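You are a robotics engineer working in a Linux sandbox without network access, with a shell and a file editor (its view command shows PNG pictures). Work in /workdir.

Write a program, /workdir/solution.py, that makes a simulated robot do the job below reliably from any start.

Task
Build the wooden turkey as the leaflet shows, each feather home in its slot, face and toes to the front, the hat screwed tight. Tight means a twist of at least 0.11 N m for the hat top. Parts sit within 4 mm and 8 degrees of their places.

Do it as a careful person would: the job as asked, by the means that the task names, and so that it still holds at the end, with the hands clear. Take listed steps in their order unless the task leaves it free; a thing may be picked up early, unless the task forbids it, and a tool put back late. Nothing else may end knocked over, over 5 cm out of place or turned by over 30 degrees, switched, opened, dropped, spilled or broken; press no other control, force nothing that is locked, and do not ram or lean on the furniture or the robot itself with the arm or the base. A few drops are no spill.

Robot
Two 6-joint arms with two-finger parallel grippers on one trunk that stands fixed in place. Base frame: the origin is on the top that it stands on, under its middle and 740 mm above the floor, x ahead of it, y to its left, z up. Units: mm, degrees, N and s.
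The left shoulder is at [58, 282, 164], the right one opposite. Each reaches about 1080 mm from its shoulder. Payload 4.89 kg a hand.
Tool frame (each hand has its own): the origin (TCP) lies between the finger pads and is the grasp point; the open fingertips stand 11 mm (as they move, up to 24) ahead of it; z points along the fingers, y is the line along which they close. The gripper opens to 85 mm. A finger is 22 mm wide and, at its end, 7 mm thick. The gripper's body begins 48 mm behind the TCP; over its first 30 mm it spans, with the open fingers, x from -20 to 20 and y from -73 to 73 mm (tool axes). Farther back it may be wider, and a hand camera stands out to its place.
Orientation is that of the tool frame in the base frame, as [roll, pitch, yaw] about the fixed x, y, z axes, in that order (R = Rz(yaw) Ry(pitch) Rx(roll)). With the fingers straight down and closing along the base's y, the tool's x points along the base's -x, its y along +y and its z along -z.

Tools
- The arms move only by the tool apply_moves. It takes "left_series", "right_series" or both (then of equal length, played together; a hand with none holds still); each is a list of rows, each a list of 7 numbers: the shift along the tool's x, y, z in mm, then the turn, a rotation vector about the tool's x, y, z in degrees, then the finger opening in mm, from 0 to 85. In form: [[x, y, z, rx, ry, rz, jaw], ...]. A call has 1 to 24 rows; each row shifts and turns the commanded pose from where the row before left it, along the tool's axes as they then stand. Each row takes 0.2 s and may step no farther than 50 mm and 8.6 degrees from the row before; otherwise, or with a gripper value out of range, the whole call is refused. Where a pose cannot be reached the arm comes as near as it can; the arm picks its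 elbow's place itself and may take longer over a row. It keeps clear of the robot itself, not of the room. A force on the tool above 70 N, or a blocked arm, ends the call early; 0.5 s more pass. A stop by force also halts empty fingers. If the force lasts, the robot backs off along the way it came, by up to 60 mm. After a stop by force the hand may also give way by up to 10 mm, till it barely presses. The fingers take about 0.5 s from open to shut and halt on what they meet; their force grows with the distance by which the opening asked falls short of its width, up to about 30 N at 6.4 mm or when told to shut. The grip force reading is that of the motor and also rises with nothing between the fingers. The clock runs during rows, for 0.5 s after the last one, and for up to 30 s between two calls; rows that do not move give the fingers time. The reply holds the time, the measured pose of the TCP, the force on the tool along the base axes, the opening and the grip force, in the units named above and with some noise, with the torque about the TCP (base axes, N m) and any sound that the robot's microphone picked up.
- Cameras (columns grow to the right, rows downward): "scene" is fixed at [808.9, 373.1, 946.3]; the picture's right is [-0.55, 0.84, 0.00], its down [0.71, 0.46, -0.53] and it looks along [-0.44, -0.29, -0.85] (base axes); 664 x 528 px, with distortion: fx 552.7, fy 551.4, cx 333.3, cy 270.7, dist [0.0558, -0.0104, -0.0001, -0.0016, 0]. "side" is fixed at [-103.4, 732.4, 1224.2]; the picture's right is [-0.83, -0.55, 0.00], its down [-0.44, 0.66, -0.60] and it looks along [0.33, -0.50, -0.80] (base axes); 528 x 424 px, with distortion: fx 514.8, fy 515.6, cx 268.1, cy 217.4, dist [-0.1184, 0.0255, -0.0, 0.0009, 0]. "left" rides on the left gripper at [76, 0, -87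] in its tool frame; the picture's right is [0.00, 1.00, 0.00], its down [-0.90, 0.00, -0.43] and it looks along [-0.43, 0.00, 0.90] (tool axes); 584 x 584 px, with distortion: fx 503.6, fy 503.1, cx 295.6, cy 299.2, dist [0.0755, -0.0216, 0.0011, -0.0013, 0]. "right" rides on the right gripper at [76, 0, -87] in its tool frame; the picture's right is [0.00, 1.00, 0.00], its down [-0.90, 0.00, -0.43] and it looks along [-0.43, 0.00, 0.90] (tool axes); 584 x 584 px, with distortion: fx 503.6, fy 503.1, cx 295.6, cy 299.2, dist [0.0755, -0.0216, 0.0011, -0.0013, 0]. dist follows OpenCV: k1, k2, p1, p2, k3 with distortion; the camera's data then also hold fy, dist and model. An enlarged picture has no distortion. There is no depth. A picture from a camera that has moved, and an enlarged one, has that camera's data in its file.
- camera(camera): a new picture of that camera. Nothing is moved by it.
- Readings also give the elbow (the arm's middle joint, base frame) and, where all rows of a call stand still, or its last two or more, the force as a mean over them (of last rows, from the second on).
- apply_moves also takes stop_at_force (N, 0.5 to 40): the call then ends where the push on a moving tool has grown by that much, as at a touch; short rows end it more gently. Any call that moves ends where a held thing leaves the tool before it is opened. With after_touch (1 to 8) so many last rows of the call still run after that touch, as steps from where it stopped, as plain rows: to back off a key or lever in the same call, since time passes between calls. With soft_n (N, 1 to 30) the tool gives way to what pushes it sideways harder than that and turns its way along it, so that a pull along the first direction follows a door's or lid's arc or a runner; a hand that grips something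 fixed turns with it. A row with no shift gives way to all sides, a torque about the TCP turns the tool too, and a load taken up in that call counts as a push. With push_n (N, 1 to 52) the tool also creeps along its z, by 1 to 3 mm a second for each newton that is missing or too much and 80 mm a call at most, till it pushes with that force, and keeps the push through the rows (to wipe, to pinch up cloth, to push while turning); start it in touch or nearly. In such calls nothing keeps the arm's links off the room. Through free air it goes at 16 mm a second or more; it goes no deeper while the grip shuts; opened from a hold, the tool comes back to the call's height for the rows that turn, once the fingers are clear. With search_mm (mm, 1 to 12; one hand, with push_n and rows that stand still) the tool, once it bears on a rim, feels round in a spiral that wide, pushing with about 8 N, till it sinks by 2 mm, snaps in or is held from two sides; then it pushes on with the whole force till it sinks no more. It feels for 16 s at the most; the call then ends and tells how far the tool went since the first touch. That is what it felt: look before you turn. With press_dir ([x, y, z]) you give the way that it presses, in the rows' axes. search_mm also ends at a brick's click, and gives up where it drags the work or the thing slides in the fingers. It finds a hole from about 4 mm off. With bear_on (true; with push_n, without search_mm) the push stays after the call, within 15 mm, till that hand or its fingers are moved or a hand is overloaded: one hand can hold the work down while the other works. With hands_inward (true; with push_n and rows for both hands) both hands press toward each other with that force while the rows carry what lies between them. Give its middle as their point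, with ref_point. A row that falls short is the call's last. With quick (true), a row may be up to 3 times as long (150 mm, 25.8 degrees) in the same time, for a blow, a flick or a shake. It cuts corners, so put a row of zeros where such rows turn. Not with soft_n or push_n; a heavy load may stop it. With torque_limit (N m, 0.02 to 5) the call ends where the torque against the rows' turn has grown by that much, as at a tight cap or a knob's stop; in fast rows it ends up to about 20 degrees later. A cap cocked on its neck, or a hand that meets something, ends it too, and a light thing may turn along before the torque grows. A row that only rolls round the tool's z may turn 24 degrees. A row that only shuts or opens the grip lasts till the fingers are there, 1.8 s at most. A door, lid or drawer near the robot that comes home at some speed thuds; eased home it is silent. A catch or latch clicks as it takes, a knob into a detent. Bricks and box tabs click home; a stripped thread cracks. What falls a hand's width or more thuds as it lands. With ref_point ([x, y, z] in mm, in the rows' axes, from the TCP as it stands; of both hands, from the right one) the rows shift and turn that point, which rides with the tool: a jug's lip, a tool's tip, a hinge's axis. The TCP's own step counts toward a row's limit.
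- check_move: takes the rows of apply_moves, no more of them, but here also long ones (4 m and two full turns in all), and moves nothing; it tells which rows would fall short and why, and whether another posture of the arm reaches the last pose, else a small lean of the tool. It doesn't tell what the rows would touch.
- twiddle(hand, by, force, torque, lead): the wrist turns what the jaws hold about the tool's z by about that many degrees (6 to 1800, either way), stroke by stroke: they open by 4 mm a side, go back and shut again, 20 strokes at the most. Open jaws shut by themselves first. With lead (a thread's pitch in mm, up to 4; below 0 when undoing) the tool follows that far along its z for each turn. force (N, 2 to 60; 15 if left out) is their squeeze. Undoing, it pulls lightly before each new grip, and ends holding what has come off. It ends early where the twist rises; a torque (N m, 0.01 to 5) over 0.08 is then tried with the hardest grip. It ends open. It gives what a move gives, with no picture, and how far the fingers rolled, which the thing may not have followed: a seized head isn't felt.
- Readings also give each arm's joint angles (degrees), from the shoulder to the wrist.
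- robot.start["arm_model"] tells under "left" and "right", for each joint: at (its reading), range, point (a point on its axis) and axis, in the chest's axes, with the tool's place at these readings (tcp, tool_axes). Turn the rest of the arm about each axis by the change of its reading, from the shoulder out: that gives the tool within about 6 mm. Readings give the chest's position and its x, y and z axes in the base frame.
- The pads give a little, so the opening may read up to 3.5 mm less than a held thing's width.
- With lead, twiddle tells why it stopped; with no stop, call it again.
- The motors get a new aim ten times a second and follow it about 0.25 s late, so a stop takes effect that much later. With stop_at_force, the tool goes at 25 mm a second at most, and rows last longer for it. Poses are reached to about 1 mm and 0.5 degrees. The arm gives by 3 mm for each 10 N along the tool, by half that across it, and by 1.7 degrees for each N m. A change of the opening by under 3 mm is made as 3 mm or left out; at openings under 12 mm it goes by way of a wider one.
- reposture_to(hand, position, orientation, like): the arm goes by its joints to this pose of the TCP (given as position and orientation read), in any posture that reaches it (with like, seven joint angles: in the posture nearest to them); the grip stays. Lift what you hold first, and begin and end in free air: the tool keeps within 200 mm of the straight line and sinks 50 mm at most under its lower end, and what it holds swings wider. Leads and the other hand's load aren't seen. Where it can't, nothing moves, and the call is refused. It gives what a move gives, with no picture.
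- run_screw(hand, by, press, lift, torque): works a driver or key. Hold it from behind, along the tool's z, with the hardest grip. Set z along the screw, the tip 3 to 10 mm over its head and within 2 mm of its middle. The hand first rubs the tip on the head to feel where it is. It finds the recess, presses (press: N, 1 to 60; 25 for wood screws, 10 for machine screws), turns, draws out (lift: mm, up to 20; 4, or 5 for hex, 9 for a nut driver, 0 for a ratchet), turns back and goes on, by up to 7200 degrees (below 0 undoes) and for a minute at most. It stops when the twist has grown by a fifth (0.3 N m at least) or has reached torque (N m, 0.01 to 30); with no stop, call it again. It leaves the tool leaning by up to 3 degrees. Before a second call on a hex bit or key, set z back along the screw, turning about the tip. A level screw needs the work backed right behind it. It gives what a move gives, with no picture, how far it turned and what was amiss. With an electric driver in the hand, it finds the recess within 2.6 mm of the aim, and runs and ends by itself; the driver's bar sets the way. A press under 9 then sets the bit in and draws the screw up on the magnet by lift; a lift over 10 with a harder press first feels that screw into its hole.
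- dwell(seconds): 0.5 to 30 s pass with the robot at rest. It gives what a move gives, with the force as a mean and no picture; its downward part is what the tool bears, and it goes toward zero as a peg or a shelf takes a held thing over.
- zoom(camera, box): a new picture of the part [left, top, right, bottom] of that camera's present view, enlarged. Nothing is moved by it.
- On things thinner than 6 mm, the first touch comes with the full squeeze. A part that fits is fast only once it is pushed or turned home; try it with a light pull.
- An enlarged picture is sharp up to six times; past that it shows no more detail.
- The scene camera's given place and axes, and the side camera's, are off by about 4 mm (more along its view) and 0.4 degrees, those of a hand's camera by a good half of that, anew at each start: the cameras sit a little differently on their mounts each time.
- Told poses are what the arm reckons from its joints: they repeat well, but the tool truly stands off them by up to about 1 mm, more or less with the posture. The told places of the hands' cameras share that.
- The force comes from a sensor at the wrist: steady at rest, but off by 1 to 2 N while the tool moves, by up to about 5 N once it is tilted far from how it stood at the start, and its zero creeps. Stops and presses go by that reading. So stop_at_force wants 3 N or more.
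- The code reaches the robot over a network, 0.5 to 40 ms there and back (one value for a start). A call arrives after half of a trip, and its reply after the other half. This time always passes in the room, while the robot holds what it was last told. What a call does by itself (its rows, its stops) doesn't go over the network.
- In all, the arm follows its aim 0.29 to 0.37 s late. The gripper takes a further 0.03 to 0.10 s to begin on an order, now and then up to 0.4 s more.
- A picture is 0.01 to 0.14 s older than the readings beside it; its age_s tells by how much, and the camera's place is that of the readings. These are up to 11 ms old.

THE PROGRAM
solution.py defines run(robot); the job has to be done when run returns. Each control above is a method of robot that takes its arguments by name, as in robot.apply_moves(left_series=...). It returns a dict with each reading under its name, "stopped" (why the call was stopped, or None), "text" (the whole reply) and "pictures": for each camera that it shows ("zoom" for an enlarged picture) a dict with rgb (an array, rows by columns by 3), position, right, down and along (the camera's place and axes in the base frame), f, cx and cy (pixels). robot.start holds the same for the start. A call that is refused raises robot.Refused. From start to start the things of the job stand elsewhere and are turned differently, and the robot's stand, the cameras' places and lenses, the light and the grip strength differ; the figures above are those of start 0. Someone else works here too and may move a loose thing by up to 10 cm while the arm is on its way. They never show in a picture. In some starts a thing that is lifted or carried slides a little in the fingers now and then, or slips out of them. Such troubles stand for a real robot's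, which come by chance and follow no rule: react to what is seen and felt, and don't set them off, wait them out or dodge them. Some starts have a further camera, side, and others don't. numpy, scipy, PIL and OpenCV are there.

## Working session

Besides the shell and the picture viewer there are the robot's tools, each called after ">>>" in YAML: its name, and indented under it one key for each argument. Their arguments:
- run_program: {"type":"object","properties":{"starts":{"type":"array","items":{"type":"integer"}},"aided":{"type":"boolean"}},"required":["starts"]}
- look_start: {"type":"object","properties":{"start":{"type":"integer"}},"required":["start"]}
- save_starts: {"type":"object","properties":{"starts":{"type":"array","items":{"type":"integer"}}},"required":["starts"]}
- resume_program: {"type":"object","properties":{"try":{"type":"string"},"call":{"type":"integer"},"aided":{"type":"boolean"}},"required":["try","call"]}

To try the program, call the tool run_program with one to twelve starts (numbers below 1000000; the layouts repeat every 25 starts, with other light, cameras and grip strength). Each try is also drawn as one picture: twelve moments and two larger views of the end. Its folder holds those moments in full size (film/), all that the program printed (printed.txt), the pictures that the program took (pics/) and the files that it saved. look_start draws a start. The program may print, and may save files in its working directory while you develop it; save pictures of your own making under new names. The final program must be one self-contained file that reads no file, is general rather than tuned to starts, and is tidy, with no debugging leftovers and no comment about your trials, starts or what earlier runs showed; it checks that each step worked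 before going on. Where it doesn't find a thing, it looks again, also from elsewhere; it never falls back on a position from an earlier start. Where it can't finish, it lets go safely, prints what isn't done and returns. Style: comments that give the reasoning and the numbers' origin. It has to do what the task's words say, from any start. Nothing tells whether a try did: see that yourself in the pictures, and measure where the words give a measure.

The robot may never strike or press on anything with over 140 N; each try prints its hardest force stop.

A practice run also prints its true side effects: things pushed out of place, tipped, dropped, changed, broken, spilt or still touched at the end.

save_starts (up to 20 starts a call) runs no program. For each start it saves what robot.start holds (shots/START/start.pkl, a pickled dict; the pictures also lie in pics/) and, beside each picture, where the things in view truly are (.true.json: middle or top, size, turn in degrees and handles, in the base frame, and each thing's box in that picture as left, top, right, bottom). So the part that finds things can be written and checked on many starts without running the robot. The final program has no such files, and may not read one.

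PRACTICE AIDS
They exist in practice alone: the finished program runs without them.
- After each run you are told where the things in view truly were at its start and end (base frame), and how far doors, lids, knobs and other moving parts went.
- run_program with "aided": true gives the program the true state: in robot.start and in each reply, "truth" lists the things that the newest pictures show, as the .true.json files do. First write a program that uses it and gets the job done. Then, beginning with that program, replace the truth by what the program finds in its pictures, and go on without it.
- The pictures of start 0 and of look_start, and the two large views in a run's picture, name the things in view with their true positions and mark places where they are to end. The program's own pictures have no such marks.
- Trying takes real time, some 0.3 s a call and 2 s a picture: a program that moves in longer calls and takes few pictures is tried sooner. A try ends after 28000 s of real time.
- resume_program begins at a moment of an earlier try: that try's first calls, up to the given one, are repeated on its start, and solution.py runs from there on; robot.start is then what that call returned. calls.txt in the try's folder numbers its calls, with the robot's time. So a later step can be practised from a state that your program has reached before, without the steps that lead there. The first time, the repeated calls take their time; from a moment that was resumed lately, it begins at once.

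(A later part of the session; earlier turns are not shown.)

```bash
cd /workdir && cat src/f_search.py src/g_clear.py
```

```text
# ---------------------------------------------------------------- searching

def likeness(tints, colour):
    """How well tints go with a colour, from 0 to 1.

    Shade changes the brightness and gloss the saturation much more than either changes the hue."""
    brightness, *chroma = COLOURS[colour]
    saturation = math.hypot(*chroma)
    along = unit(np.add(chroma, 1e-6))
    off = tints[..., 1:] - np.float32(chroma)
    misfit = (((tints[..., 0] - brightness) / 0.3) ** 2 + (off @ along / (0.05 + 0.2 * saturation)) ** 2
              + (off @ (along[::-1] * [1, -1]) / (0.05 + 0.06 * saturation)) ** 2)
    return 1 / (1 + (misfit / 4) ** 2)


def colour_scores(kind, poses, views, masks):
    """For each pose, how far the views show the kind's colours where they should be."""
    scores = []
    for colour, points in kind.patches:
        places = placed(poses, points)
        total, count = 0.0, 0.0
        for view, mask in zip(views, masks):
            pixels, depths = view.project(places)
            seen = view.shows(pixels, depths, mask)
            if seen.any():
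                total = total + np.sum(likeness(view.tints(pixels), colour) * seen, 1)
                count = count + seen.sum(1)
        scores.append(np.zeros(len(poses)) + total / (count + 0.15 * len(points)))
    return 0.5 * scores[0] + 0.5 * np.mean(scores, 0)


def table_grid(region, cell, height):
    ranges = [np.arange(low, high, cell) for low, high in np.transpose(region)]
    return np.stack(np.meshgrid(*ranges, [height], indexing="ij"), -1)[:, :, 0]


def off_robot(spots):
    """How far spots on the table lie from the feet of the robot's mast and arms."""
    return np.min([np.linalg.norm(spots[..., :2] - ball[:2], axis=-1) - ball[3] - 10
                   for ball in (MAST[0], *(balls[0] for balls in PEDESTALS.values()))], 0)


def blobs(kind, rest, views, masks, region, most):
    """Places on the table where the kind's leading colour makes a blob of its size."""
    colour, points = kind.patches[0]
    inner, outer = kind.blob
    cell = float(np.clip(inner / 4, 2.5, 6))
    grid = table_grid(region, cell, apply(rest, points)[:, 2].mean())
    total, count = np.zeros((2,) + grid.shape[:2], np.float32)
    for view, mask in zip(views, masks):
        pixels, depths = view.project(grid)
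        # Steep views count most, as they show a thing where it stands.
        weight = view.shows(pixels, depths, mask) * unit(view.pose[:3, 3] - grid)[..., 2] ** 4
        total += weight * likeness(view.tints(pixels), colour)
        count += weight
    span = np.arange(-round(outer / cell) - 1, round(outer / cell) + 2) * cell
    radii = np.hypot(span, span[:, None])
    disc, rim = ((cv2.filter2D(total, -1, kernel / kernel.sum()) /
                  (cv2.filter2D(count, -1, kernel / kernel.sum()) + 0.1))
                 for kernel in (1.0 * (radii <= inner), 1.0 * (abs(radii - outer) <= cell)))
    contrast, places = disc - rim, []
    contrast[off_robot(grid) < inner] = 0
    while len(places) < most and contrast.max() > 0.15:
        places.append(grid[np.unravel_index(contrast.argmax(), contrast.shape)])
        contrast[np.linalg.norm(grid - places[-1], axis=-1) < max(outer * 0.7, 20)] = 0
    return places


def poses_round(kind, rest, place):
    """Poses to try for a blob, in groups of like yaw: (yaws, shifts, 4, 4)."""
    lead = apply(rest, kind.patches[0][1]).mean(0)
    period = kind.period if rest[2, 2] > 0.99 else 360
    span = np.linspace(-1, 1, 7) * max(kind.blob[0] * 0.4, 4)
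    yaws = np.arange(0, period, 3 if kind.shape.radius > 80 else 15)
    poses = np.array([on_table(*place[:2], yaw) @ shift(-lead[0], -lead[1]) @ rest for yaw in yaws])
    return poses[:, None] + np.array([shift(x, y) - np.eye(4) for x in span for y in span])


def fit_on_table(shape, pose, views, screens, reach, finest=0.4):
    """Fits a thing that keeps its way of lying: it may only slide and turn on the table."""
    middle = apply(pose, shape.middle)
    frame = shift(*middle[:2])
    return fit_pose(shape, pose, views, [3 * reach, 3 * reach, 0.4, 0.1, 0.1, 15], screens, reach, finest, frame)


def slide_onto_edges(shape, pose, views, screens, span, frame=None, turns=None):
    """The pose, slid by up to span mm and turned a little, at which most edges run the right way.

    It slides and turns in the x-y plane of frame, which is the table if left out."""
    if frame is None:
        frame = shift(*apply(pose, shape.middle)[:2])
        turns = np.linspace(-1, 1, 5) * min(math.degrees(span / 2 / shape.radius), 12)
    steps = np.linspace(-span, span, 13)
    slides = np.array([shift(x, y) for x in steps for y in steps])
    poses = np.vstack([frame @ slides @ turn(z=angle) @ inv(frame) @ pose for angle in turns])
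    scores = np.zeros(len(poses))
    for view in views:
        trace = visible_edges(view, shape, pose, screens, most=120)
        if len(trace.points) > 5:
            pixels, depths = view.project(placed(poses, trace.points))
            flow = view.sample(view.edge_flow(round(1 + span / 9 * np.median(trace.scale))), pixels)
            x, y = trace.across.T
            scores += (flow[..., 0] * (x * x - y * y) + flow[..., 1] * 2 * x * y) * view.shows(pixels, depths) @ trace.weight
    return poses[scores.argmax()]


def masks_of(views, screens):
    """Depth images in which the robot and the things already known hide what lies behind them."""
    masks = [view.depth.copy() for view in views]
    for view, mask in zip(views, masks):
        for shape, pose in screens:
            for solid in shape.corners:
                view.paint(mask, apply(pose, solid), 0.0, rim=1)
    return masks


def search(kind, shape, views, screens, region, rests=(np.eye(4),), most=4):
    """The likeliest place of a thing in the region: a Fit whose match includes its colours."""
    masks = masks_of(views, screens)
    span = float(np.clip(shape.radius / 4, 8, 30))

    def tried(start):
        start = slide_onto_edges(shape, start, views, screens, span)
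        fit = fit_on_table(shape, start, views, screens, span / 5 + 1, 0.7)
        fit.match *= colour_scores(kind, fit.pose[None], views, masks)[0] * fit.count / (fit.count + 15)
        return fit

    fits = [Fit(None, 0.0, 0.0)]
    for rest in rests:
        for place in blobs(kind, rest, views, masks, region, most):
            poses = poses_round(kind, rest, place)
            scores = colour_scores(kind, poses.reshape(-1, 4, 4), views, masks).reshape(poses.shape[:2])
            by_yaw = scores.max(1)
            for _ in range(4):
                yaw = by_yaw.argmax()
                if by_yaw[yaw] < max(0.3, 0.8 * scores.max(), best_of(fits).match):
                    break
                start = poses[yaw, scores[yaw].argmax()]
                fits.append(tried(start))
                by_yaw[[gap(start, pose)[1] < 20 for pose in poses[:, 0]]] = 0
    # An outline often fits nearly as well when it is turned by quarters, so these are tried too.
    best = best_of(fits)
    if best.pose is not None:
        middle = shift(*apply(best.pose, shape.middle if shape.radius > 45 else np.zeros(3))[:2])
        fits += [tried(middle @ turn(z=yaw) @ inv(middle) @ best.pose) for yaw in range(0, kind.period, 90)]
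    return best_of(fits)


def table_bounds(views):
    """The range of x and y in which the table's plane looks grey in the views."""
    grid = table_grid(TABLE, 10, 0)
    grey = count = 0
    for view in views:
        pixels, depths = view.project(grid)
        seen, tints = view.shows(pixels, depths), view.tints(pixels)
        grey = grey + seen * (np.linalg.norm(tints[..., 1:], axis=-1) < 0.09) * (tints[..., 0] > -0.5)
        count = count + seen
    plain = cv2.erode(np.uint8(grey > 0.6 * count), np.ones((5, 5), np.uint8))
    spots = grid[plain > 0][:, :2]
    return np.array([spots.min(0) - 20, spots.max(0) + 20]) if len(spots) > 2000 else TABLE


# ---------------------------------------------------------------- keeping clear

FAR = 30.0  # distances are not reckoned beyond this
ON_THE_WAY = 16.0  # kept free between places: the arm lags and so cuts corners
AT_WORK = 1.5  # kept free on the slow, straight way to a grip or a seat
LEVERS = np.radians([750, 750, 550, 350, 350, 150])  # mm of the hand for a degree of each joint
CHAIRS = (Shape([block((700, 1200), (-900, 900), (-50, 250))], pitch=500.0), np.eye(4))
# An idle arm stands upright with its hand high, turned to wherever it is out of the way.
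PARKED = [np.array([heading, lean, 50.0 - lean, 90.0, 90.0, 0.0])
          for lean in (-5.0, -25.0) for heading in (0, -25, 25, -50, 50, -75, 75, -100, 100)]


def robot_balls(hand, joints):
    """Balls round an arm and its hand, as wide as the robot keeps off itself, and the tool's poses."""
    balls, tools = arm_balls(hand, joints)
    return np.concatenate([balls + PADDING, hand_balls(tools)], 1), tools


def ball_gap(a, b):
    """The least distance between two sets of balls, for each posture."""
    squares = (np.sum(a[..., :3] ** 2, -1)[..., None] + np.sum(b[..., :3] ** 2, -1)[..., None, :]
               - 2 * a[..., :3] @ b[..., :3].swapaxes(-1, -2))
    return (np.sqrt(abs(squares)) - a[..., 3, None] - b[..., None, :, 3]).min((-1, -2))


@lru_cache(None)
def shape_lumps(shape):
    return lumped(surface_points(shape.corners, 8.0))


class Room:
    """All that one arm has to keep clear of: things as (shape, pose), and the robot itself."""

    def __init__(self, hand, obstacles, idle_joints=None):
        self.hand = hand
        self.shapes, poses = zip(CHAIRS, *obstacles)
        self.backs = np.array([inv(pose) for pose in poses])
        self.lows, self.highs = (np.array([getattr(shape, end) for shape in self.shapes])[:, None]
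                                 for end in ("low", "high"))
        self.fixed = np.vstack([MAST, PEDESTALS[other(hand)]])
        if idle_joints is not None:
            self.fixed = np.vstack([self.fixed, robot_balls(other(hand), idle_joints)[0][0]])

    def slack(self, joints, lumps, load=NO_LUMPS):
        """For each posture, the least distance to anything.

        lumps are the gripper's surface and load the held thing's, both in the tool frame."""
        balls, tools = robot_balls(self.hand, joints)
        lumps = np.vstack([load, lumps])
        middles = lumps.mean(1)
        bounds = with_radii(placed(tools, middles), np.linalg.norm(lumps - middles[:, None], axis=2).max(1))
        balls = np.concatenate([balls, bounds[:, :len(load)]], 1)
        own = [ball_gap(balls, self.fixed), ball_gap(balls[:, WRIST_BALL - 5:], PEDESTALS[self.hand]),
               ball_gap(balls[:, WRIST_BALL + 5:], balls[:, :ELBOW_BALL]),
               ball_gap(balls[:, HAND_BALL:], balls[:, ELBOW_BALL:WRIST_BALL])]
        links = balls[:, :HAND_BALL] - PADDING + [0, 0, 0, 5]
        lowest = (tools[:, 2, :3] @ lumps.reshape(-1, 3).T).min(1) + tools[:, 2, 3]
        # The fingertips may come right down to the table.
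        slack = np.min([lowest + AT_WORK, (links[..., 2] - links[..., 3]).min(1), np.min(own, 0) - SELF_MARGIN], 0)
        slack = np.minimum(slack, np.minimum(wrist_ahead(joints) - LEAST_AHEAD, FAR))
        # Only what comes near a thing's bounding box is looked at closely.
        bounds = np.concatenate([bounds, links], 1)
        local = placed(self.backs, bounds[..., :3].reshape(-1, 3))
        boxed = np.linalg.norm(local - np.clip(local, self.lows, self.highs), axis=2) - bounds[..., 3].ravel()
        boxed = boxed.reshape(-1, *bounds.shape[:2])
        for index in np.argsort(boxed.min((1, 2))):
            shape, back = self.shapes[index], self.backs[index]
            posture, ball = np.nonzero(boxed[index] < slack[:, None])
            if len(ball):
                near = bounds[posture, ball]
                distance = shape.distance(apply(back, near[:, :3])) - near[:, 3]
                fine = (ball < len(lumps)) & (distance < slack[posture])
                poses = back @ tools[posture[fine]]
                points = lumps[ball[fine]] @ poses[:, :3, :3].swapaxes(1, 2) + poses[:, None, :3, 3]
                distance[fine] = shape.distance(points).min(1)
                np.minimum.at(slack, posture, distance)
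        return slack


def travel(change):
    """Roughly how far the hand goes for a change of the joints."""
    return np.linalg.norm(change * LEVERS, axis=-1)


def route(room, start, goal, lumps, load):
    """Postures from start to goal with free ways between them, or None.

    It is the shortest way over a growing set of way points; only the legs of the way that is
    shortest so far are checked."""
    ends = np.array([start, goal])
    at_ends = room.slack(ends, lumps, load)
    if at_ends[1] < 0:
        return None

    def is_free(postures):
        # Near an end that lies in a tight place, the margin grows from what it is there.
        need = (at_ends - 1 + 0.1 * travel(postures[:, None] - ends)).min(1)
        return room.slack(postures, lumps, load) >= np.minimum(need, ON_THE_WAY)

    def leg_is_free(a, b):
        postures = np.linspace(a, b, 2 + int(travel(b - a) / 14))
        return all(is_free(postures[first::4]).all() for first in (2, 0, 1, 3) if first < len(postures))

    tools = forward(room.hand, ends)[1]
    fresh = [inverse(room.hand, shift(z=up) @ tool) for tool in tools for up in (50, 110, 200, 320)]
    fresh += [inverse(room.hand, tool @ shift(z=-back)) for tool in tools for back in (60, 140)]
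    fresh = [posture for posture in fresh if posture is not None]
    nodes, known, dice = ends, {}, np.random.default_rng(0)
    for spread in (8, 15, 25, 35):
        fresh += [np.r_[a[0], b[1:]] for a in ends for b in (*ends, PARKED[0], (a + PARKED[0]) / 2)]
        fresh += list(start + np.outer(dice.uniform(-0.1, 1.1, 30), goal - start)
                      + dice.normal([0, -0.6, -0.4, 0, 0, 0], 1, (30, 6)) * spread)
        fresh = np.unique(np.clip(fresh, JOINT_LOW, JOINT_HIGH), axis=0)
        nodes, fresh = np.vstack([nodes, fresh[is_free(fresh)]]), []
        costs = travel(nodes[:, None] - nodes) + 60  # each halt costs some time
        for (a, b), free in known.items():
            costs[a, b] = costs[a, b] if free else 0
        for _ in range(120):
            before = dijkstra(costs, indices=1, return_predecessors=True)[1]
            way = [0]
            while before[way[-1]] >= 0:
                way.append(before[way[-1]])
            if way == [0]:
                break
            for a, b in zip(way, way[1:]):
                if (a, b) not in known:
                    known[a, b] = known[b, a] = leg_is_free(nodes[a], nodes[b])
                if not known[a, b]:
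                    costs[a, b] = costs[b, a] = 0
                    break
            else:
                return nodes[way]
    return None
```

```bash
cd /workdir && cat src/h_rig.py src/i_scene.py
```

```text
# ---------------------------------------------------------------- the robot

ROW_SHIFT, ROW_TURN = 46.0, 8.2  # a little under what one row may step
TOUCH = 5.0  # N; above the force reading's error in motion, and too little to shift the stand
PUSH = 8.0  # N; enough for the friction in a seat; the stand slides from about 11 N sideways
OPEN = 85


class Setback(Exception):
    """A step went wrong; the job may still be done by looking again and trying anew."""


class Arm:
    def __init__(self, hand, reply):
        self.hand = hand
        self.read(reply)
        self.jaw = OPEN  # the commanded opening
        view = View.of(reply["pictures"][hand])
        self.mount = inv(self.pose) @ view.pose  # its camera in the tool frame, as told
        self.f, self.centre, self.size = view.f, view.centre, view.size.min()
        self.lens = np.eye(4)  # from the camera's told pose to its true one
        self.white = np.log(np.full(3, 170.0))  # the table's colour as that camera saw it last
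        self.load = None  # the thing in the fingers
        self.load_width = 0.0
        self.tries = 0  # how often it has tried to put in its load
        self.unsure = False  # the load may not sit in the fingers as it was last measured
        self.way_out = None  # in a tight place: the direction out of it, and a pose that is clear

    def read(self, reply):
        self.pose = shift(*reply[f"{self.hand}_position"])
        self.pose[:3, :3] = Rotation.from_euler("xyz", reply[f"{self.hand}_orientation"], degrees=True).as_matrix()
        self.joints = np.delete(reply[f"{self.hand}_joint angles"], 2)
        self.width = reply[f"{self.hand}_grip_width"]
        self.force = np.array(reply[f"{self.hand}_contact_force"])
        self.twist = -np.dot(reply[f"{self.hand}_torque"], self.pose[:3, 2])  # against a roll about z

    @property
    def balls(self):
        return robot_balls(self.hand, self.joints)[0][0]

    @property
    def opening(self):
        return int(np.clip(round(self.width), 0, OPEN))


def straight(a, b, row_shift=ROW_SHIFT, row_turn=ROW_TURN):
    """The poses of the rows on the straight way from a to b."""
    step = step_between(a, b)
    count = math.ceil(max(np.linalg.norm(step[:3]) / row_shift, np.linalg.norm(step[3:]) / row_turn, 1))
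    return [a @ stepped(step * (row + 1) / count) for row in range(count)]


def by_joints(hand, a, b):
    """The poses of the rows that turn all joints evenly from posture a to posture b."""
    fine = forward(hand, np.linspace(a, b, 200))[1]
    moves = np.linalg.norm(np.diff(fine[:, :3, 3], axis=0), axis=1) / ROW_SHIFT
    turns = np.degrees(np.diff(fine[:, :3, :3], axis=0).reshape(-1, 9))
    done = np.r_[0, np.cumsum(np.maximum(moves, np.linalg.norm(turns, axis=1) / math.sqrt(2) / ROW_TURN) + 1e-6)]
    shares = np.interp(np.linspace(0, done[-1], math.ceil(done[-1]) + 1), done, np.linspace(0, 1, 200))
    return list(forward(hand, a + np.outer(shares[1:], b - a))[1])


class Rig:
    """The robot's controls, in terms of poses and views."""

    def __init__(self, robot):
        self.robot = robot
        self.arms = {hand: Arm(hand, robot.start) for hand in HANDS}

    def call(self, control, **arguments):
        try:
            reply = getattr(self.robot, control)(**arguments)
        except self.robot.Refused as refusal:
            raise Setback(f"{control} was refused: {refusal}") from None
        if "left_position" in reply:
            for arm in self.arms.values():
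                arm.read(reply)
        return reply

    def follow(self, arm, poses, **options):
        """Moves through the poses, one row each. Returns why it stopped early, or None.

        The rows are reckoned from the measured pose, so each call also makes up for the last one's error."""
        rows = [[*map(float, step_between(a, b)), float(arm.jaw)] for a, b in zip([arm.pose, *poses], poses)]
        for first in range(0, len(rows), 24):
            reply = self.call("apply_moves", **{f"{arm.hand}_series": rows[first:first + 24]}, **options)
            if reply["stopped"]:
                return reply["stopped"]
        return None

    def move(self, arm, poses):
        """Moves through free air, and makes sure that the hand got there."""
        stopped = self.follow(arm, [*poses, poses[-1]])
        distance, angle = gap(poses[-1], arm.pose)
        if stopped or distance > 15 or angle > 5:
            raise Setback(f"the {arm.hand} arm did not get through: {stopped or 'it fell short'}")

    def glide(self, arm, pose, row_shift=20.0):
        self.move(arm, straight(arm.pose, pose, row_shift, 5.0))

    def feel(self, arm, pose, force=TOUCH, start=None):
        """Goes straight toward a pose, from start if given, till it touches something. Returns how far short it ends."""
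        poses = straight(arm.pose, pose, 5.0, 2.0) if start is None else [start, *straight(start, pose, 5.0, 2.0)]
        self.follow(arm, poses, stop_at_force=force)
        return gap(arm.pose, pose)[0]

    def find_hole(self, arm, out):
        """Feels round for the hole whose rim the held thing bears on; out is the way out of that hole."""
        # Pressing along a tilted tool instead of along the hole would drag the stand.
        press = [float(value) for value in -out @ arm.pose[:3, :3]]
        self.follow(arm, [arm.pose] * 2, push_n=PUSH, search_mm=3, press_dir=press)

    def set_jaw(self, arm, opening):
        arm.jaw = int(np.clip(opening, 0, OPEN))
        self.follow(arm, [arm.pose])

    def twiddle(self, arm, by, torque, lead):
        self.call("twiddle", hand=arm.hand, by=by, torque=torque, lead=lead)
        arm.jaw = arm.opening

    def holds_twist(self, arm, torque):
        """Grips what is between the open fingers, and tells whether it bears that twist at rest."""
        opening = arm.jaw
        self.set_jaw(arm, 0)
        self.follow(arm, [arm.pose] * 2)
        before = arm.twist
        # A tight hat takes up about 0.1 N m for each degree.
        for _ in range(5):
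            self.follow(arm, [arm.pose @ turn(z=1.0)] * 3)
            if arm.twist - before > torque:
                break
        holds = arm.twist - before > torque
        self.set_jaw(arm, opening)
        return holds

    def calibrate(self, arm, views):
        """Finds where the hand's camera truly sits from its views of the open pads, and corrects these views."""
        # In the mean of the views only the fingers stay sharp.
        still = [View(np.mean([view.rgb for view in views], 0), arm.f, arm.centre, arm.mount)]
        pads = pads_shape(OPEN)
        # The pads' long edges fit at any depth, so several are tried.
        fit = best_of(fit_pose(pads, slide_onto_edges(pads, shift(z=depth), still, (), 6, shift(), [0]), still,
                               [3, 3, 3, 0.03, 0.03, 0.3], reach=1.5, finest=0.1, frame=arm.mount)
                      for depth in range(-12, 13, 2))
        arm.lens = inv(arm.mount) @ inv(fit.pose) @ arm.mount
        for view in views:
            view.pose = view.pose @ arm.lens

    def look(self, arm, points=None, masked=True):
        """A view from the hand: the whole picture, or an enlarged one that holds the points."""
        if points is None:
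            view = View.of(self.call("camera", camera=arm.hand)["pictures"][arm.hand])
        else:
            local = apply(inv(arm.pose @ arm.mount @ arm.lens), points)
            pixels = arm.f * local[:, :2] / np.maximum(local[:, 2:], 20) + arm.centre
            # A sixth of the picture is as sharp as it gets.
            size = int(np.clip(np.ptp(pixels, axis=0).max() + 24, 98, arm.size))
            corner = np.clip((pixels.min(0) + pixels.max(0) - size) / 2, 0, arm.size - size).astype(int)
            box = [*map(int, corner), *map(int, corner + size)]
            view = View.of(self.call("zoom", camera=arm.hand, box=box)["pictures"]["zoom"])
        view.pose = view.pose @ arm.lens
        if masked:
            idle = self.arms[other(arm.hand)]
            balls = [MAST, *PEDESTALS.values(), arm_balls(idle.hand, idle.joints)[0][0], hand_balls(idle.pose[None])[0],
                     arm_balls(arm.hand, arm.joints)[0][0, :WRIST_BALL + 5]]
            fingers = gripper_solids(arm.opening)[:FINGER_SOLIDS]
            view.note_robot(np.vstack(balls), [apply(arm.pose, solid) for solid in fingers])
        if points is None:
            view.note_white(arm.white)
            arm.white = view.white
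        view.white = arm.white
        return view


# ---------------------------------------------------------------- where things are

FOUND = 0.2  # a search's least score, edges times colours
SURE = 0.33  # from this score on, no second look is needed
STEADY = 0.42  # a thing that has slid along one of its sides may score nearly this at its old place
GONE = 0.1  # under this score, a thing is not where it was
NUDGE = 130.0  # someone may move a thing by 100 mm


@dataclass(eq=False)
class Thing:
    kind: Kind
    local: np.ndarray = None  # its pose in its carrier's frame; None while it is lost
    carrier: object = None  # a rack, the stand or an arm; None stands for the table
    built: str = None  # the name of its seat, once it sits in the turkey
    missing: bool = False  # it is not where it was last seen, or has not been seen yet

    @property
    def pose(self):
        return self.local if self.carrier is None else self.carrier.pose @ self.local

    @property
    def base(self):
        """The thing on the table that it moves with."""
        return self.carrier.base if isinstance(self.carrier, Thing) else self

    @property
    def middle(self):
        return apply(self.pose, self.kind.shape.middle)

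    @property
    def corners(self):
        return apply(self.pose, np.vstack(self.kind.shape.corners))

    @property
    def out(self):
        """The way in which it can be lifted."""
        return self.pose[:3, 2] if self.carrier else Z

    def put(self, pose, carrier=None):
        self.carrier, self.missing = carrier, False
        self.local = pose if carrier is None else inv(carrier.pose) @ pose


class Scene:
    """The things on the table, as last seen."""

    def __init__(self):
        self.stand, self.cards = Thing(STAND), [Thing(COLOUR_CARD), Thing(LEAFLET)]
        self.racks = [Thing(LONG_RACK), Thing(SHORT_RACK)]
        self.parts = {kind: Thing(kind) for kind in (FEET, BODY, WINGS, HEAD, BRIM, HAT, COLLAR)}
        self.feathers = [Thing(kind, shift(*place, RACK_FLOOR), rack) for rack in self.racks
                         for kind, place in zip(FAN[rack.kind], RACK_PLACES[rack.kind])]
        # Large things come first: once found, they keep their colours from being taken for small ones.
        self.loose = [self.stand, *self.racks, *self.cards, *self.parts.values()]
        self.things = self.loose + self.feathers
        self.votes = {}  # for each feather, how much it has looked like each colour
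        self.region = TABLE
        self.dice = np.random.default_rng(0)
        for thing in self.loose:
            thing.missing = True

    def known(self, but=()):
        return [thing for thing in self.things if thing.base.local is not None and thing not in but]

    def obstacles(self, but=()):
        return [(thing.kind.bulk or thing.kind.shape, thing.pose) for thing in self.known(but)]

    def screens(self, but=()):
        return [(thing.kind.shape, thing.pose) for thing in self.known(but)]

    def riders(self, thing):
        return [rider for rider in self.things if rider.carrier is thing]

    def whole(self, thing):
        """The shape of a thing with all that it carries."""
        solids = [apply(rider.local, solid) for rider in self.riders(thing) for solid in rider.kind.shape.corners]
        return Shape(thing.kind.shape.corners + solids, thing.kind.shape.marks, 4.0) if solids else thing.kind.shape

    def search(self, thing, views, region, rests=(np.eye(4),), most=4):
        region = np.clip(region, *self.region)
        but = [thing, *self.riders(thing)]
        screens = self.screens(but) + [(card.kind.bulk, card.pose) for card in self.known(but) if card in self.cards]
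        return search(thing.kind, self.whole(thing), views, screens, region, rests, most)

    def scored(self, thing, fit, views):
        """The fit with a match that takes in the colours; shade from the hand makes these the weaker sign."""
        screens, total, count = self.screens([thing]), 0.0, 0.15
        for view, (colour, points) in product(views, thing.kind.patches):
            places = apply(fit.pose, points)
            seen = view.sees(places, screens)
            total += np.mean(likeness(view.tints(view.project(places)[0]), colour) * seen)
            count += seen.mean()
        return replace(fit, match=fit.match * fit.count / (fit.count + 15) * math.sqrt(total / count))

    def refit(self, thing, pose, views):
        """Fits a thing on the table at about that pose."""
        shape, screens = thing.kind.shape, self.screens([thing])
        pose = settled(shape, pose)
        fit = fit_on_table(shape, pose, views, screens, 3.0)
        if fit.match < 0.6:
            slid = slide_onto_edges(shape, pose, views, screens, 12.0)
            fit = best_of([fit, fit_on_table(shape, slid, views, screens, 3.0)])
        if thing.kind.period == 1 and pose[2, 2] > 0.99:  # a round thing shows no turn
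            fit.pose[:3, :3] = thing.pose[:3, :3]
        return self.scored(thing, fit, views)

    def follow(self, thing, views):
        """Updates a thing on the table, also if it has been moved. Tells whether the views show it."""
        fit = self.refit(thing, thing.pose, views)
        if fit.match < STEADY:
            moved = self.search(thing, views, thing.middle[:2] + [[-NUDGE], [NUDGE]], [rest_of(thing.pose)])
            moved = self.refit(thing, moved.pose, views) if moved.match > FOUND else moved
            fit = moved if moved.match > 1.15 * fit.match else fit
        if fit.match > FOUND:
            thing.put(settled(thing.kind.shape, fit.pose))
        return fit.match > FOUND

    def shows_well(self, thing, view):
        """Whether most of a thing lies open to the view, and at least 40 pixels wide."""
        return (view.sees(apply(thing.pose, thing.kind.patches[0][1]), self.screens([thing])).mean() > 0.7
                and view.f * thing.kind.shape.radius > 20 * view.project(thing.middle)[1])

    def strays(self, view, but):
        """The things on the table that the view should show plainly, and does not."""
        return [thing for thing in self.known([*but, *self.cards])
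                if thing.carrier is None and not thing.missing and self.shows_well(thing, view)
                and self.refit(thing, thing.pose, [view]).match < GONE]

    def in_seat(self, thing, starts, views):
        """The best fit of a thing that sits in a hole or on the post, at one of the poses starts."""
        screens = self.screens([thing])
        fits = [fit_pose(thing.kind.shape, start, views, [0.7, 0.7, 3, 1.5, 1.5, 4], screens) for start in starts]
        return best_of(self.scored(thing, fit, views) for fit in fits)

    def sort_feathers(self, rack, views):
        """Shares out the colours that a rack holds among its feathers, by how these have looked."""
        feathers = self.riders(rack)
        if not feathers:
            return
        kinds = [feather.kind for feather in feathers]
        for feather in feathers:
            points = apply(feather.pose, feather.kind.patches[0][1])
            votes = self.votes.setdefault(feather, dict.fromkeys(COLOURS, 0.0))
            for view in views:
                pixels, depths = view.project(points)
                weight = view.sees(points, self.screens([feather])) * view.f / depths
                for colour in votes:
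                    votes[colour] += likeness(view.tints(pixels), colour) @ weight
        table = np.array([[self.votes[feather][kind.colour] for kind in kinds] for feather in feathers])
        for row, column in zip(*linear_sum_assignment(table / (table.sum(1, keepdims=True) + 1), maximize=True)):
            feathers[row].kind = kinds[column]


def rest_of(pose):
    """How a thing lies, without its place on the table."""
    return shift(-pose[0, 3], -pose[1, 3]) @ pose


def settled(shape, pose):
    """The pose without the little lean and lift that a fit leaves."""
    if pose[2, 2] > 0.999:
        pose = on_table(*pose[:2, 3], yaw_of(pose))
    return shift(z=-apply(pose, np.vstack(shape.corners))[:, 2].min()) @ pose
```

```bash
cd /workdir && cat src/j_plan.py src/k_job.py
```

```text
# ---------------------------------------------------------------- choosing grips

HOVER = 100.0  # from this far above its grip, a thing is in the middle of the hand's picture
LET_GO = 6  # by this much the fingers open to let go of a thing in its seat
STAND_OFF = 50.0  # from this far, the camera sees a seat past the thing that is to go there


@dataclass(eq=False)
class Grip:
    tool: np.ndarray  # the tool's pose in the thing's frame
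    width: float
    cost: float


def grips_at(point, width, past, yaws, cost=0.0, tilts=range(-180, 180, 15)):
    """Grips from the top, turned by yaws and then tilted about the line along which the fingers close.

    The fingertips reach past the point by so many mm."""
    return [Grip(shift(*point) @ turn(z=yaw) @ turn(y=tilt) @ DOWN @ shift(z=past - finger_reach(width)),
                 width, cost + (tilt / 42) ** 2) for yaw in yaws for tilt in tilts]


@lru_cache(None)
def grips_of(kind):
    if kind in FEATHERS:
        width, _, top = kind.shape.high
        # With the short grip, the gripper's knuckles stay above the row of feathers behind.
        # A grip by the edges leaves more ways for the wrist, but does not set the faces straight.
        return (grips_at((0, 0, top - 14), 8, 14, (0, 180)) + grips_at((0, 0, top - 6), 8, 6, (0, 180), 0.5, (0,))
                + grips_at((0, 0, QUILL + 0.71 * (top - QUILL)), 2 * width, 6, (90, 270), 3.0))
    all_round = range(0, 360, 30)
    return {
        # Heel and inner toes give three points of contact; the sides give only two.
        FEET: grips_at((0, -12, 6), 56.5, 5, (0, 180)) + grips_at((0, -29, 6), 57.5, 5, (90, 270), 0.5),
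        BODY: grips_at((0, 0, 28), 58, 10, all_round),
        WINGS: grips_at((0, 0, 44), 28, 7, (0, 180)) + grips_at((0, 0, 38), 78, 10, (90, 270), 2.0),
        COLLAR: grips_at((0, 0, 9), 32, 7, all_round),
        # The fingers keep away from the beak and the eyes.
        HEAD: grips_at((0, 0, 18), 42, 8, (65, 90, 115, 245, 270, 295))
        + grips_at((0, 0, 18), 42, 8, (45, 135, 225, 315), 3.0),
        BRIM: grips_at((0, 0, 5), 52, 3.5, all_round),
        HAT: grips_at((0, 0, 8), 32, 4, all_round)}[kind]


def grips_on(thing):
    """The grips that come from above and close sideways, lifted as far as the table asks."""
    pose, grips = thing.pose, []
    for grip in grips_of(thing.kind):
        tool = pose @ grip.tool
        if abs(tool[2, 1]) < 0.3 and tool[2, 2] < -0.45:
            lift = max(0.0, 0.8 - apply(tool, np.vstack(pad_solids(grip.width)))[:, 2].min())
            lean = math.degrees(math.acos(min(-tool[2, 2], 1)))
            grips.append(replace(grip, tool=inv(pose) @ shift(z=lift) @ tool, cost=grip.cost + (lean / 42) ** 2))
    return grips


@dataclass(eq=False)
class Seat:
    """A place for a thing, which goes in by sinking along the z of pose."""
    kind: Kind
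    carrier: Thing  # None stands for the table
    pose: np.ndarray  # of the thing when it is home, in the carrier's frame
    rims: tuple = (0.0,)  # how far out of home it may catch on its way in, the farthest first
    spare: float = 0.0  # how far out of home it may be let go
    name: str = None  # only the turkey's seats have one

    @property
    def entry(self):
        return self.rims[0]

    @property
    def screwed(self):
        return self.name is not None and self.kind is HAT

    def turns(self):
        """The ways in which the thing fits this seat."""
        return [replace(self, pose=self.pose @ turn(z=yaw)) for yaw in range(0, 360, max(self.kind.period, 30))]

    def at(self, height):
        return self.carrier.pose @ self.pose @ shift(z=height) if self.carrier else shift(z=height) @ self.pose

    @property
    def out(self):
        return (self.at(1) - self.at(0))[:3, 3]

    def height_of(self, pose):
        return (pose - self.at(0))[:3, 3] @ self.out


def turkey(stand):
    """The leaflet's steps in their order; each is a list of seats."""
    steps = []
    for rack, row in ((LONG_RACK, BACK_ROW), (SHORT_RACK, FRONT_ROW)):
        kinds = FAN[rack]
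        angles = 18 * (np.arange(len(kinds)) - (len(kinds) - 1) / 2)
        # From the outside in, so that the camera has room on the inner side.
        steps.append([Seat(kinds[index], stand, slot_pose(row, angles[index]) @ shift(z=-SLOT_DEPTH), (SLOT_DEPTH,),
                           name=f"{kinds[index].name} in slot {index + 1}")
                      for index in np.argsort(-abs(angles), kind="stable")])
    height = BASE_TOP
    for kind, hole, rise in ((FEET, 0, 10), (BODY, 0, 56), (WINGS, 40, 8), (COLLAR, 0, 14), (HEAD, 0, 36),
                             (BRIM, 0, 8), (HAT, 0, 0)):
        rims = tuple(top - height for top in (STUD_TOP, SHOULDER_TOP) if top > height)
        # The gripper's palm cannot follow far down the post. A part may slide the rest of its way
        # once the post is 12 mm up its hole.
        spare = 0.0 if kind is HAT else rims[-1] - 12
        steps.append([Seat(kind, stand, shift(0, POST_Y, height - hole), rims, spare, kind.name)])
        height += rise
    return steps


@dataclass(eq=False)
class Plan:
    arm: Arm
    thing: Thing
    grip: Grip
    seat: Seat
    cost: float
    opening: int = OPEN  # on the way to the grip


def postures_for(hand, poses):
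    postures = [inverse(hand, pose) for pose in poses]
    return None if any(posture is None for posture in postures) else np.array(postures)


def strain(postures):
    """A cost for postures near the joints' ends, where a small correction may not be possible."""
    return np.sum(np.maximum(0, 1 - np.minimum(postures - JOINT_LOW, JOINT_HIGH - postures).min(0) / 12) ** 2) * 4


def way_to_grip(thing, grip):
    """Tool poses from the grip out to where the hand hovers."""
    tool = thing.pose @ grip.tool
    return [shift(*height * thing.out) @ tool for height in np.linspace(0, HOVER, 11)]


def heights_to(seat):
    """How far out of its home a thing is on its way there: finely where it may be let go."""
    top = seat.entry + STAND_OFF
    return np.r_[np.arange(top, seat.spare + 3, -8), np.linspace(seat.spare, 0, 1 + math.ceil(seat.spare / 4))]


def postures_at(hand, seat, tool):
    """The postures in and before a seat, with the tool so in the thing's frame; None if there are none."""
    poses = [seat.at(height) @ tool for height in (seat.spare, seat.entry + STAND_OFF)]
    postures = postures_for(hand, poses) if poses[0][2, 2] < -0.15 else None
    # For screwing, the tool has to stand upright, and the wrist needs room for strokes of 130 degrees.
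    if postures is not None and seat.screwed and (poses[0][2, 2] > -0.998 or abs(postures[0, 5]) > 70):
        return None
    return postures


class Planner:
    """Finds out which arm can take a thing to a seat, and how.

    Costs are blurred by up to whim, so that a new try need not repeat one that went wrong."""

    def __init__(self, scene, arms, whim=0.0):
        self.scene, self.arms = scene, arms
        self.luck = lru_cache(None)(lambda *key: whim * scene.dice.random())
        self.room = lru_cache(None)(lambda hand, *but: Room(hand, scene.obstacles(but)))
        self.parked = {}
        for hand in HANDS:
            free = self.room(hand).slack(PARKED, gripper_lumps(OPEN, 12)) > 5
            self.parked[hand] = robot_balls(hand, np.array(PARKED)[free])[0]

    def slack(self, room, poses, *openings):
        """The slack at each pose of a way, with the other arm parked where it hinders least."""
        postures = [inverse(room.hand, pose) for pose in poses]
        postures = np.array(list(takewhile(lambda posture: posture is not None, postures)))
        slack = np.full(len(poses), -np.inf)
        if len(postures):
            balls = robot_balls(room.hand, postures[[0, -1]])[0].reshape(-1, 4)
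            apart = ball_gap(balls, self.parked[other(room.hand)]).max(initial=-1) - SELF_MARGIN
            slack[:len(postures)] = np.min([room.slack(postures, gripper_lumps(opening, 4)) for opening in openings],
                                           0, initial=apart)
        return slack

    def opening_for(self, hand, thing, grip):
        """The opening with which the fingers get to the grip, and their slack; None if none does."""
        poses = way_to_grip(thing, grip)
        for extra in (20, 12, 7):
            opening = min(round(grip.width + extra), OPEN)
            if all(self.slack(self.room(hand), some, opening).min() >= AT_WORK for some in (poses[:1], poses)):
                return opening, self.slack(self.room(hand, thing), poses[1:4], opening).min()
        return None

    def release_height(self, hand, thing, tool, width, seat, least=AT_WORK):
        """How near home the gripper can bring the thing, and its slack so far; None if not near enough."""
        heights, room = heights_to(seat), self.room(hand, thing)
        openings = round(width), min(round(width + LET_GO), OPEN)
        poses = [seat.at(height) @ tool for height in heights]
        last = np.argmax(heights <= seat.spare)
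        if self.slack(room, poses[last:last + 1], *openings)[0] < least:
            return None
        slack = np.minimum.accumulate(self.slack(room, poses, *openings))
        return (heights[max(np.sum(slack >= AT_WORK) - 1, last)], slack[last]) if slack[last] >= least else None

    def best(self, things, seats):
        """The cheapest plan that takes one of the things to one of the seats, or None."""
        plans = []
        for thing in things:
            for grip, arm in product(grips_on(thing), self.arms):
                pick = postures_for(arm.hand, way_to_grip(thing, grip)[::10])
                for seat in seats if pick is not None else ():
                    place = postures_at(arm.hand, seat, grip.tool)
                    if place is not None:
                        way = travel(pick[1] - arm.joints) + travel(place[1] - pick[1])
                        cost = grip.cost + strain(pick) + strain(place) + way / 2000 + self.luck(arm) + self.luck(grip)
                        plans.append(Plan(arm, thing, grip, seat, cost))
        good, openings = [], {}
        for plan in sorted(plans, key=lambda plan: plan.cost):
            if len(good) > 7 or any(plan.cost > earlier.cost for earlier in good):
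                break
            hand, grip = plan.arm.hand, plan.grip
            if (hand, grip) not in openings:
                openings[hand, grip] = self.opening_for(hand, plan.thing, grip)
            opening = openings[hand, grip]
            release = opening and self.release_height(hand, plan.thing, grip.tool, grip.width, plan.seat)
            if release:
                plan.opening = opening[0]
                plan.cost += min(release[0] / 20, 1) + 2 / opening[1] + 1 / release[1]
                good.append(plan)
        return min(good, key=lambda plan: plan.cost, default=None)

    def seat_for_load(self, arm, seats):
        """The nearest of the seats that the thing in the hand can go to as it is held, or None."""
        tool, options = inv(arm.load.local), []
        for seat in seats:
            place = postures_at(arm.hand, seat, tool)
            if place is not None:
                options.append((strain(place) + travel(place[1] - arm.joints) / 2000 + self.luck(seat), seat))
        for _, seat in sorted(options, key=lambda option: option[0]):
            if self.release_height(arm.hand, arm.load, tool, arm.load_width, seat, least=0.0):
                return seat
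        return None

    def stops_for(self, thing, rest=np.eye(4)):
        """Places at which a thing can wait, each with its turns: free rack holes, or spots on the table."""
        scene = self.scene
        if thing.kind in FEATHERS:
            holes = [Seat(thing.kind, rack, shift(*place, RACK_FLOOR), (RACK_TOP - RACK_FLOOR,))
                     for rack in scene.racks for place in RACK_PLACES[rack.kind]]
            return [hole.turns() for hole in holes if all(
                gap(hole.pose, rider.local)[0] > 15 for rider in scene.riders(hole.carrier) if rider is not thing)]
        spots = table_grid(scene.region + [[90], [-90]], 35, 10).reshape(-1, 3)
        room = np.min([shape.distance(apply(inv(pose), spots)) for shape, pose in scene.obstacles([thing])]
                      + [off_robot(spots)], 0)
        # Best is a roomy spot that both arms reach well.
        merit = np.minimum(room, 110) - np.linalg.norm(spots[:, :2] - (380, 0), axis=1) / 8
        stops = []
        while len(stops) < 6 and np.any(room > thing.kind.shape.radius + 25):
            spot = spots[np.argmax(np.where(room > thing.kind.shape.radius + 25, merit, -np.inf))]
            room[np.linalg.norm(spots - spot, axis=1) < 130] = 0
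            stops.append([Seat(thing.kind, None, on_table(*spot[:2], yaw) @ rest) for yaw in range(0, 360, 45)])
        return stops

    def by_way_of(self, thing, seats):
        """A plan that sets a thing down where it can be taken on to one of the seats, or None."""
        for stop in self.stops_for(thing):
            useful = [seat for seat in stop if self.best([Thing(thing.kind, seat.pose, seat.carrier)], seats)]
            plan = self.best([thing], useful)
            if plan:
                return plan
        # A part that stands on its head is first laid on its side.
        for rest in thing.kind.rests if thing.pose[2, 2] < -0.5 else ():
            for stop in self.stops_for(thing, rest) if abs(rest[2, 2]) < 0.5 else ():
                plan = self.best([thing], stop)
                if plan:
                    return plan
        return None


# ---------------------------------------------------------------- getting about and looking

# Camera places and targets that show the left half of the table; the right arm takes their
# mirror images. The hand stays well above the cards, which are the tallest things at 265 mm.
SURVEY = [((400, 250, 640), (230, 280, 0), 0), ((260, 130, 600), (480, 170, 0), 0),
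          ((200, 120, 600), (60, 190, 0), -60), ((330, 300, 620), (520, 480, 0), 0),
          ((420, 330, 620), (250, 560, 0), 0)]
ABOVE_ALL = 330.0


def load_lumps(arm):
    return apply(arm.load.local, shape_lumps(arm.load.kind.shape)) if arm.load else NO_LUMPS


class Worker:
    """Takes the hands about the table, and keeps the scene up to date with their cameras."""

    def __init__(self, robot):
        self.rig, self.scene = Rig(robot), Scene()
        self.arms = list(self.rig.arms.values())
        self.surveys = 0

    def idle(self, arm):
        return self.rig.arms[other(arm.hand)]

    def way(self, arm, goal):
        room = Room(arm.hand, self.scene.obstacles([arm.load]), self.idle(arm).joints)
        lumps = np.vstack([gripper_lumps(opening, 10) for opening in {arm.opening, arm.opening if arm.load else arm.jaw}])
        return route(room, arm.joints, goal, lumps, load_lumps(arm))

    def has_room(self, arm, postures):
        room = Room(arm.hand, self.scene.obstacles([arm.load]))
        return room.slack(postures, gripper_lumps(OPEN, 12), load_lumps(arm)) > 5

    def go(self, arm, way):
        poses = []
        for a, b in zip(way, way[1:]):
            poses += poses[-1:] * 2 + by_joints(arm.hand, a, b)  # it halts at each corner
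        self.rig.move(arm, poses)

    def park(self, arm, keep_free):
        """Parks an arm up to 50 mm clear of the balls keep_free. Tells whether that worked."""
        spots = np.array(PARKED)
        gaps = np.minimum(ball_gap(robot_balls(arm.hand, spots)[0], keep_free), 50)
        free = self.has_room(arm, spots) & (gaps > SELF_MARGIN)
        # An arm that is turned toward the middle is soon in the way again.
        for index in np.lexsort((travel(spots - arm.joints) + 15 * np.maximum(spots[:, 0], 0), -gaps)):
            way = self.way(arm, spots[index]) if free[index] else None
            if way is not None:
                self.go(arm, way)
                return True
        return False

    def travel(self, arm, pose, then=(), sight=np.zeros((0, 4))):
        """Takes a hand to a pose, with the other arm out of the way of that and of the poses then."""
        postures = postures_for(arm.hand, [pose, *then])
        if postures is None:
            raise Setback(f"the {arm.hand} arm cannot reach there")
        idle = self.idle(arm)
        keep_free = np.vstack([*robot_balls(arm.hand, postures)[0], sight])
        for attempt in range(3):
            if attempt == 2:  # the arms may each stand in the other's way
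                self.park(arm, robot_balls(idle.hand, np.array([idle.joints, *PARKED[:5]]))[0].reshape(-1, 4))
            passed = robot_balls(arm.hand, np.linspace(arm.joints, postures[0], 6))[0].reshape(-1, 4)
            for needed in [np.vstack([keep_free, passed])] * (attempt > 0) + [keep_free]:
                if (ball_gap(idle.balls, needed) > 40 and idle.pose[2, 3] > ABOVE_ALL) or self.park(idle, needed):
                    break
            way = self.way(arm, postures[0]) if ball_gap(idle.balls, keep_free) > SELF_MARGIN else None
            if way is not None:
                return self.go(arm, way)
        raise Setback(f"the {arm.hand} arm finds no free way")

    def survey(self, arm):
        """Views of an arm's half of the table; a later survey takes them from somewhat other places."""
        views = []
        for eye, target, heading in SURVEY:
            for spread in (min(self.surveys // 2, 2) * 50, 0):
                pose = looking(eye + self.scene.dice.normal(0, spread, 3) * [1, 1, 0], target, heading)
                pose = pose if arm.hand == "left" else MIRROR @ pose @ MIRROR
                posture = inverse(arm.hand, pose)
                if posture is not None and self.has_room(arm, [posture])[0]:
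                    self.travel(arm, pose)
                    views.append(self.rig.look(arm))
                    break
        self.surveys += 1
        return views

    def look_down_on(self, point, size, earlier=()):
        """A whole and an enlarged view of a place from above all things, from elsewhere than the earlier views."""
        eyes = np.array([view.pose[:3, 3] for view in earlier] + [np.full(3, 1e4)])
        screens = [(shape, inv(pose)) for shape, pose in self.scene.screens()
                   if shape.distance(apply(inv(pose), point)) > 30]
        options = []
        for arm, heading, lean in product(self.arms, range(0, 360, 30), (5, 20, 35)):
            pose = aimed_at(point, (ABOVE_ALL + 130 - point[2]) / math.cos(math.radians(lean)), heading, lean)
            posture = inverse(arm.hand, pose)
            if posture is not None:
                eye = apply(pose, CAMERA_AT)
                sight = beads(point + [0, 0, 25], eye, 12, 20)[:-4]
                hidden = sum(shape.hides(apply(back, eye), apply(back, point[None] + [0, 0, 5]))[0]
                             for shape, back in screens)
                own = np.vstack([MAST, arm_balls(arm.hand, posture)[0][0, :WRIST_BALL + 5]])
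                hidden += (ball_gap(own, sight) < 0) + 0.5 * bool(arm.load)
                cost = (5 * hidden + 3 * np.exp(-np.linalg.norm(eyes - eye, axis=1) / 120).sum() + lean / 50
                        + travel(posture - arm.joints) / 2000 + strain(posture[None]) + 0.3 * self.scene.dice.random())
                options.append((cost, arm, pose, posture, sight))
        for _, arm, pose, posture, sight in sorted(options, key=lambda option: option[0]):
            if self.has_room(arm, [posture])[0]:
                self.travel(arm, pose, sight=sight)
                return [self.rig.look(arm), self.rig.look(arm, point + block(*[(-size, size)] * 2, (0, 1)))]
        return []

    def find(self, thing, views, region, rests=(np.eye(4),)):
        """Searches the views for a thing, and adds views of the likeliest places till it is sure."""
        closer = []
        for looks in range(4):
            fit = self.scene.search(thing, views + closer, region, rests, 4 + 2 * looks)
            if fit.match > SURE or fit.pose is None or looks == 3:
                break
            shape = thing.kind.shape
            closer += self.look_down_on(apply(fit.pose, shape.middle), shape.radius + 40, closer[::2])
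        if fit.match > FOUND:
            thing.put(settled(thing.kind.shape, fit.pose))
        return fit.match > FOUND

    def look_round(self):
        for arm in self.arms:
            self.rig.glide(arm, shift(z=max(450 - arm.pose[2, 3], 0)) @ arm.pose, ROW_SHIFT)
        views = []
        for arm in self.arms:
            own = self.survey(arm)
            self.rig.calibrate(arm, own)
            views += own
        self.scene.region = table_bounds(views)
        for thing in self.scene.loose:
            self.find(thing, views, TABLE)
        for rack in self.scene.racks:
            if not rack.missing:
                self.scene.sort_feathers(rack, views)
```

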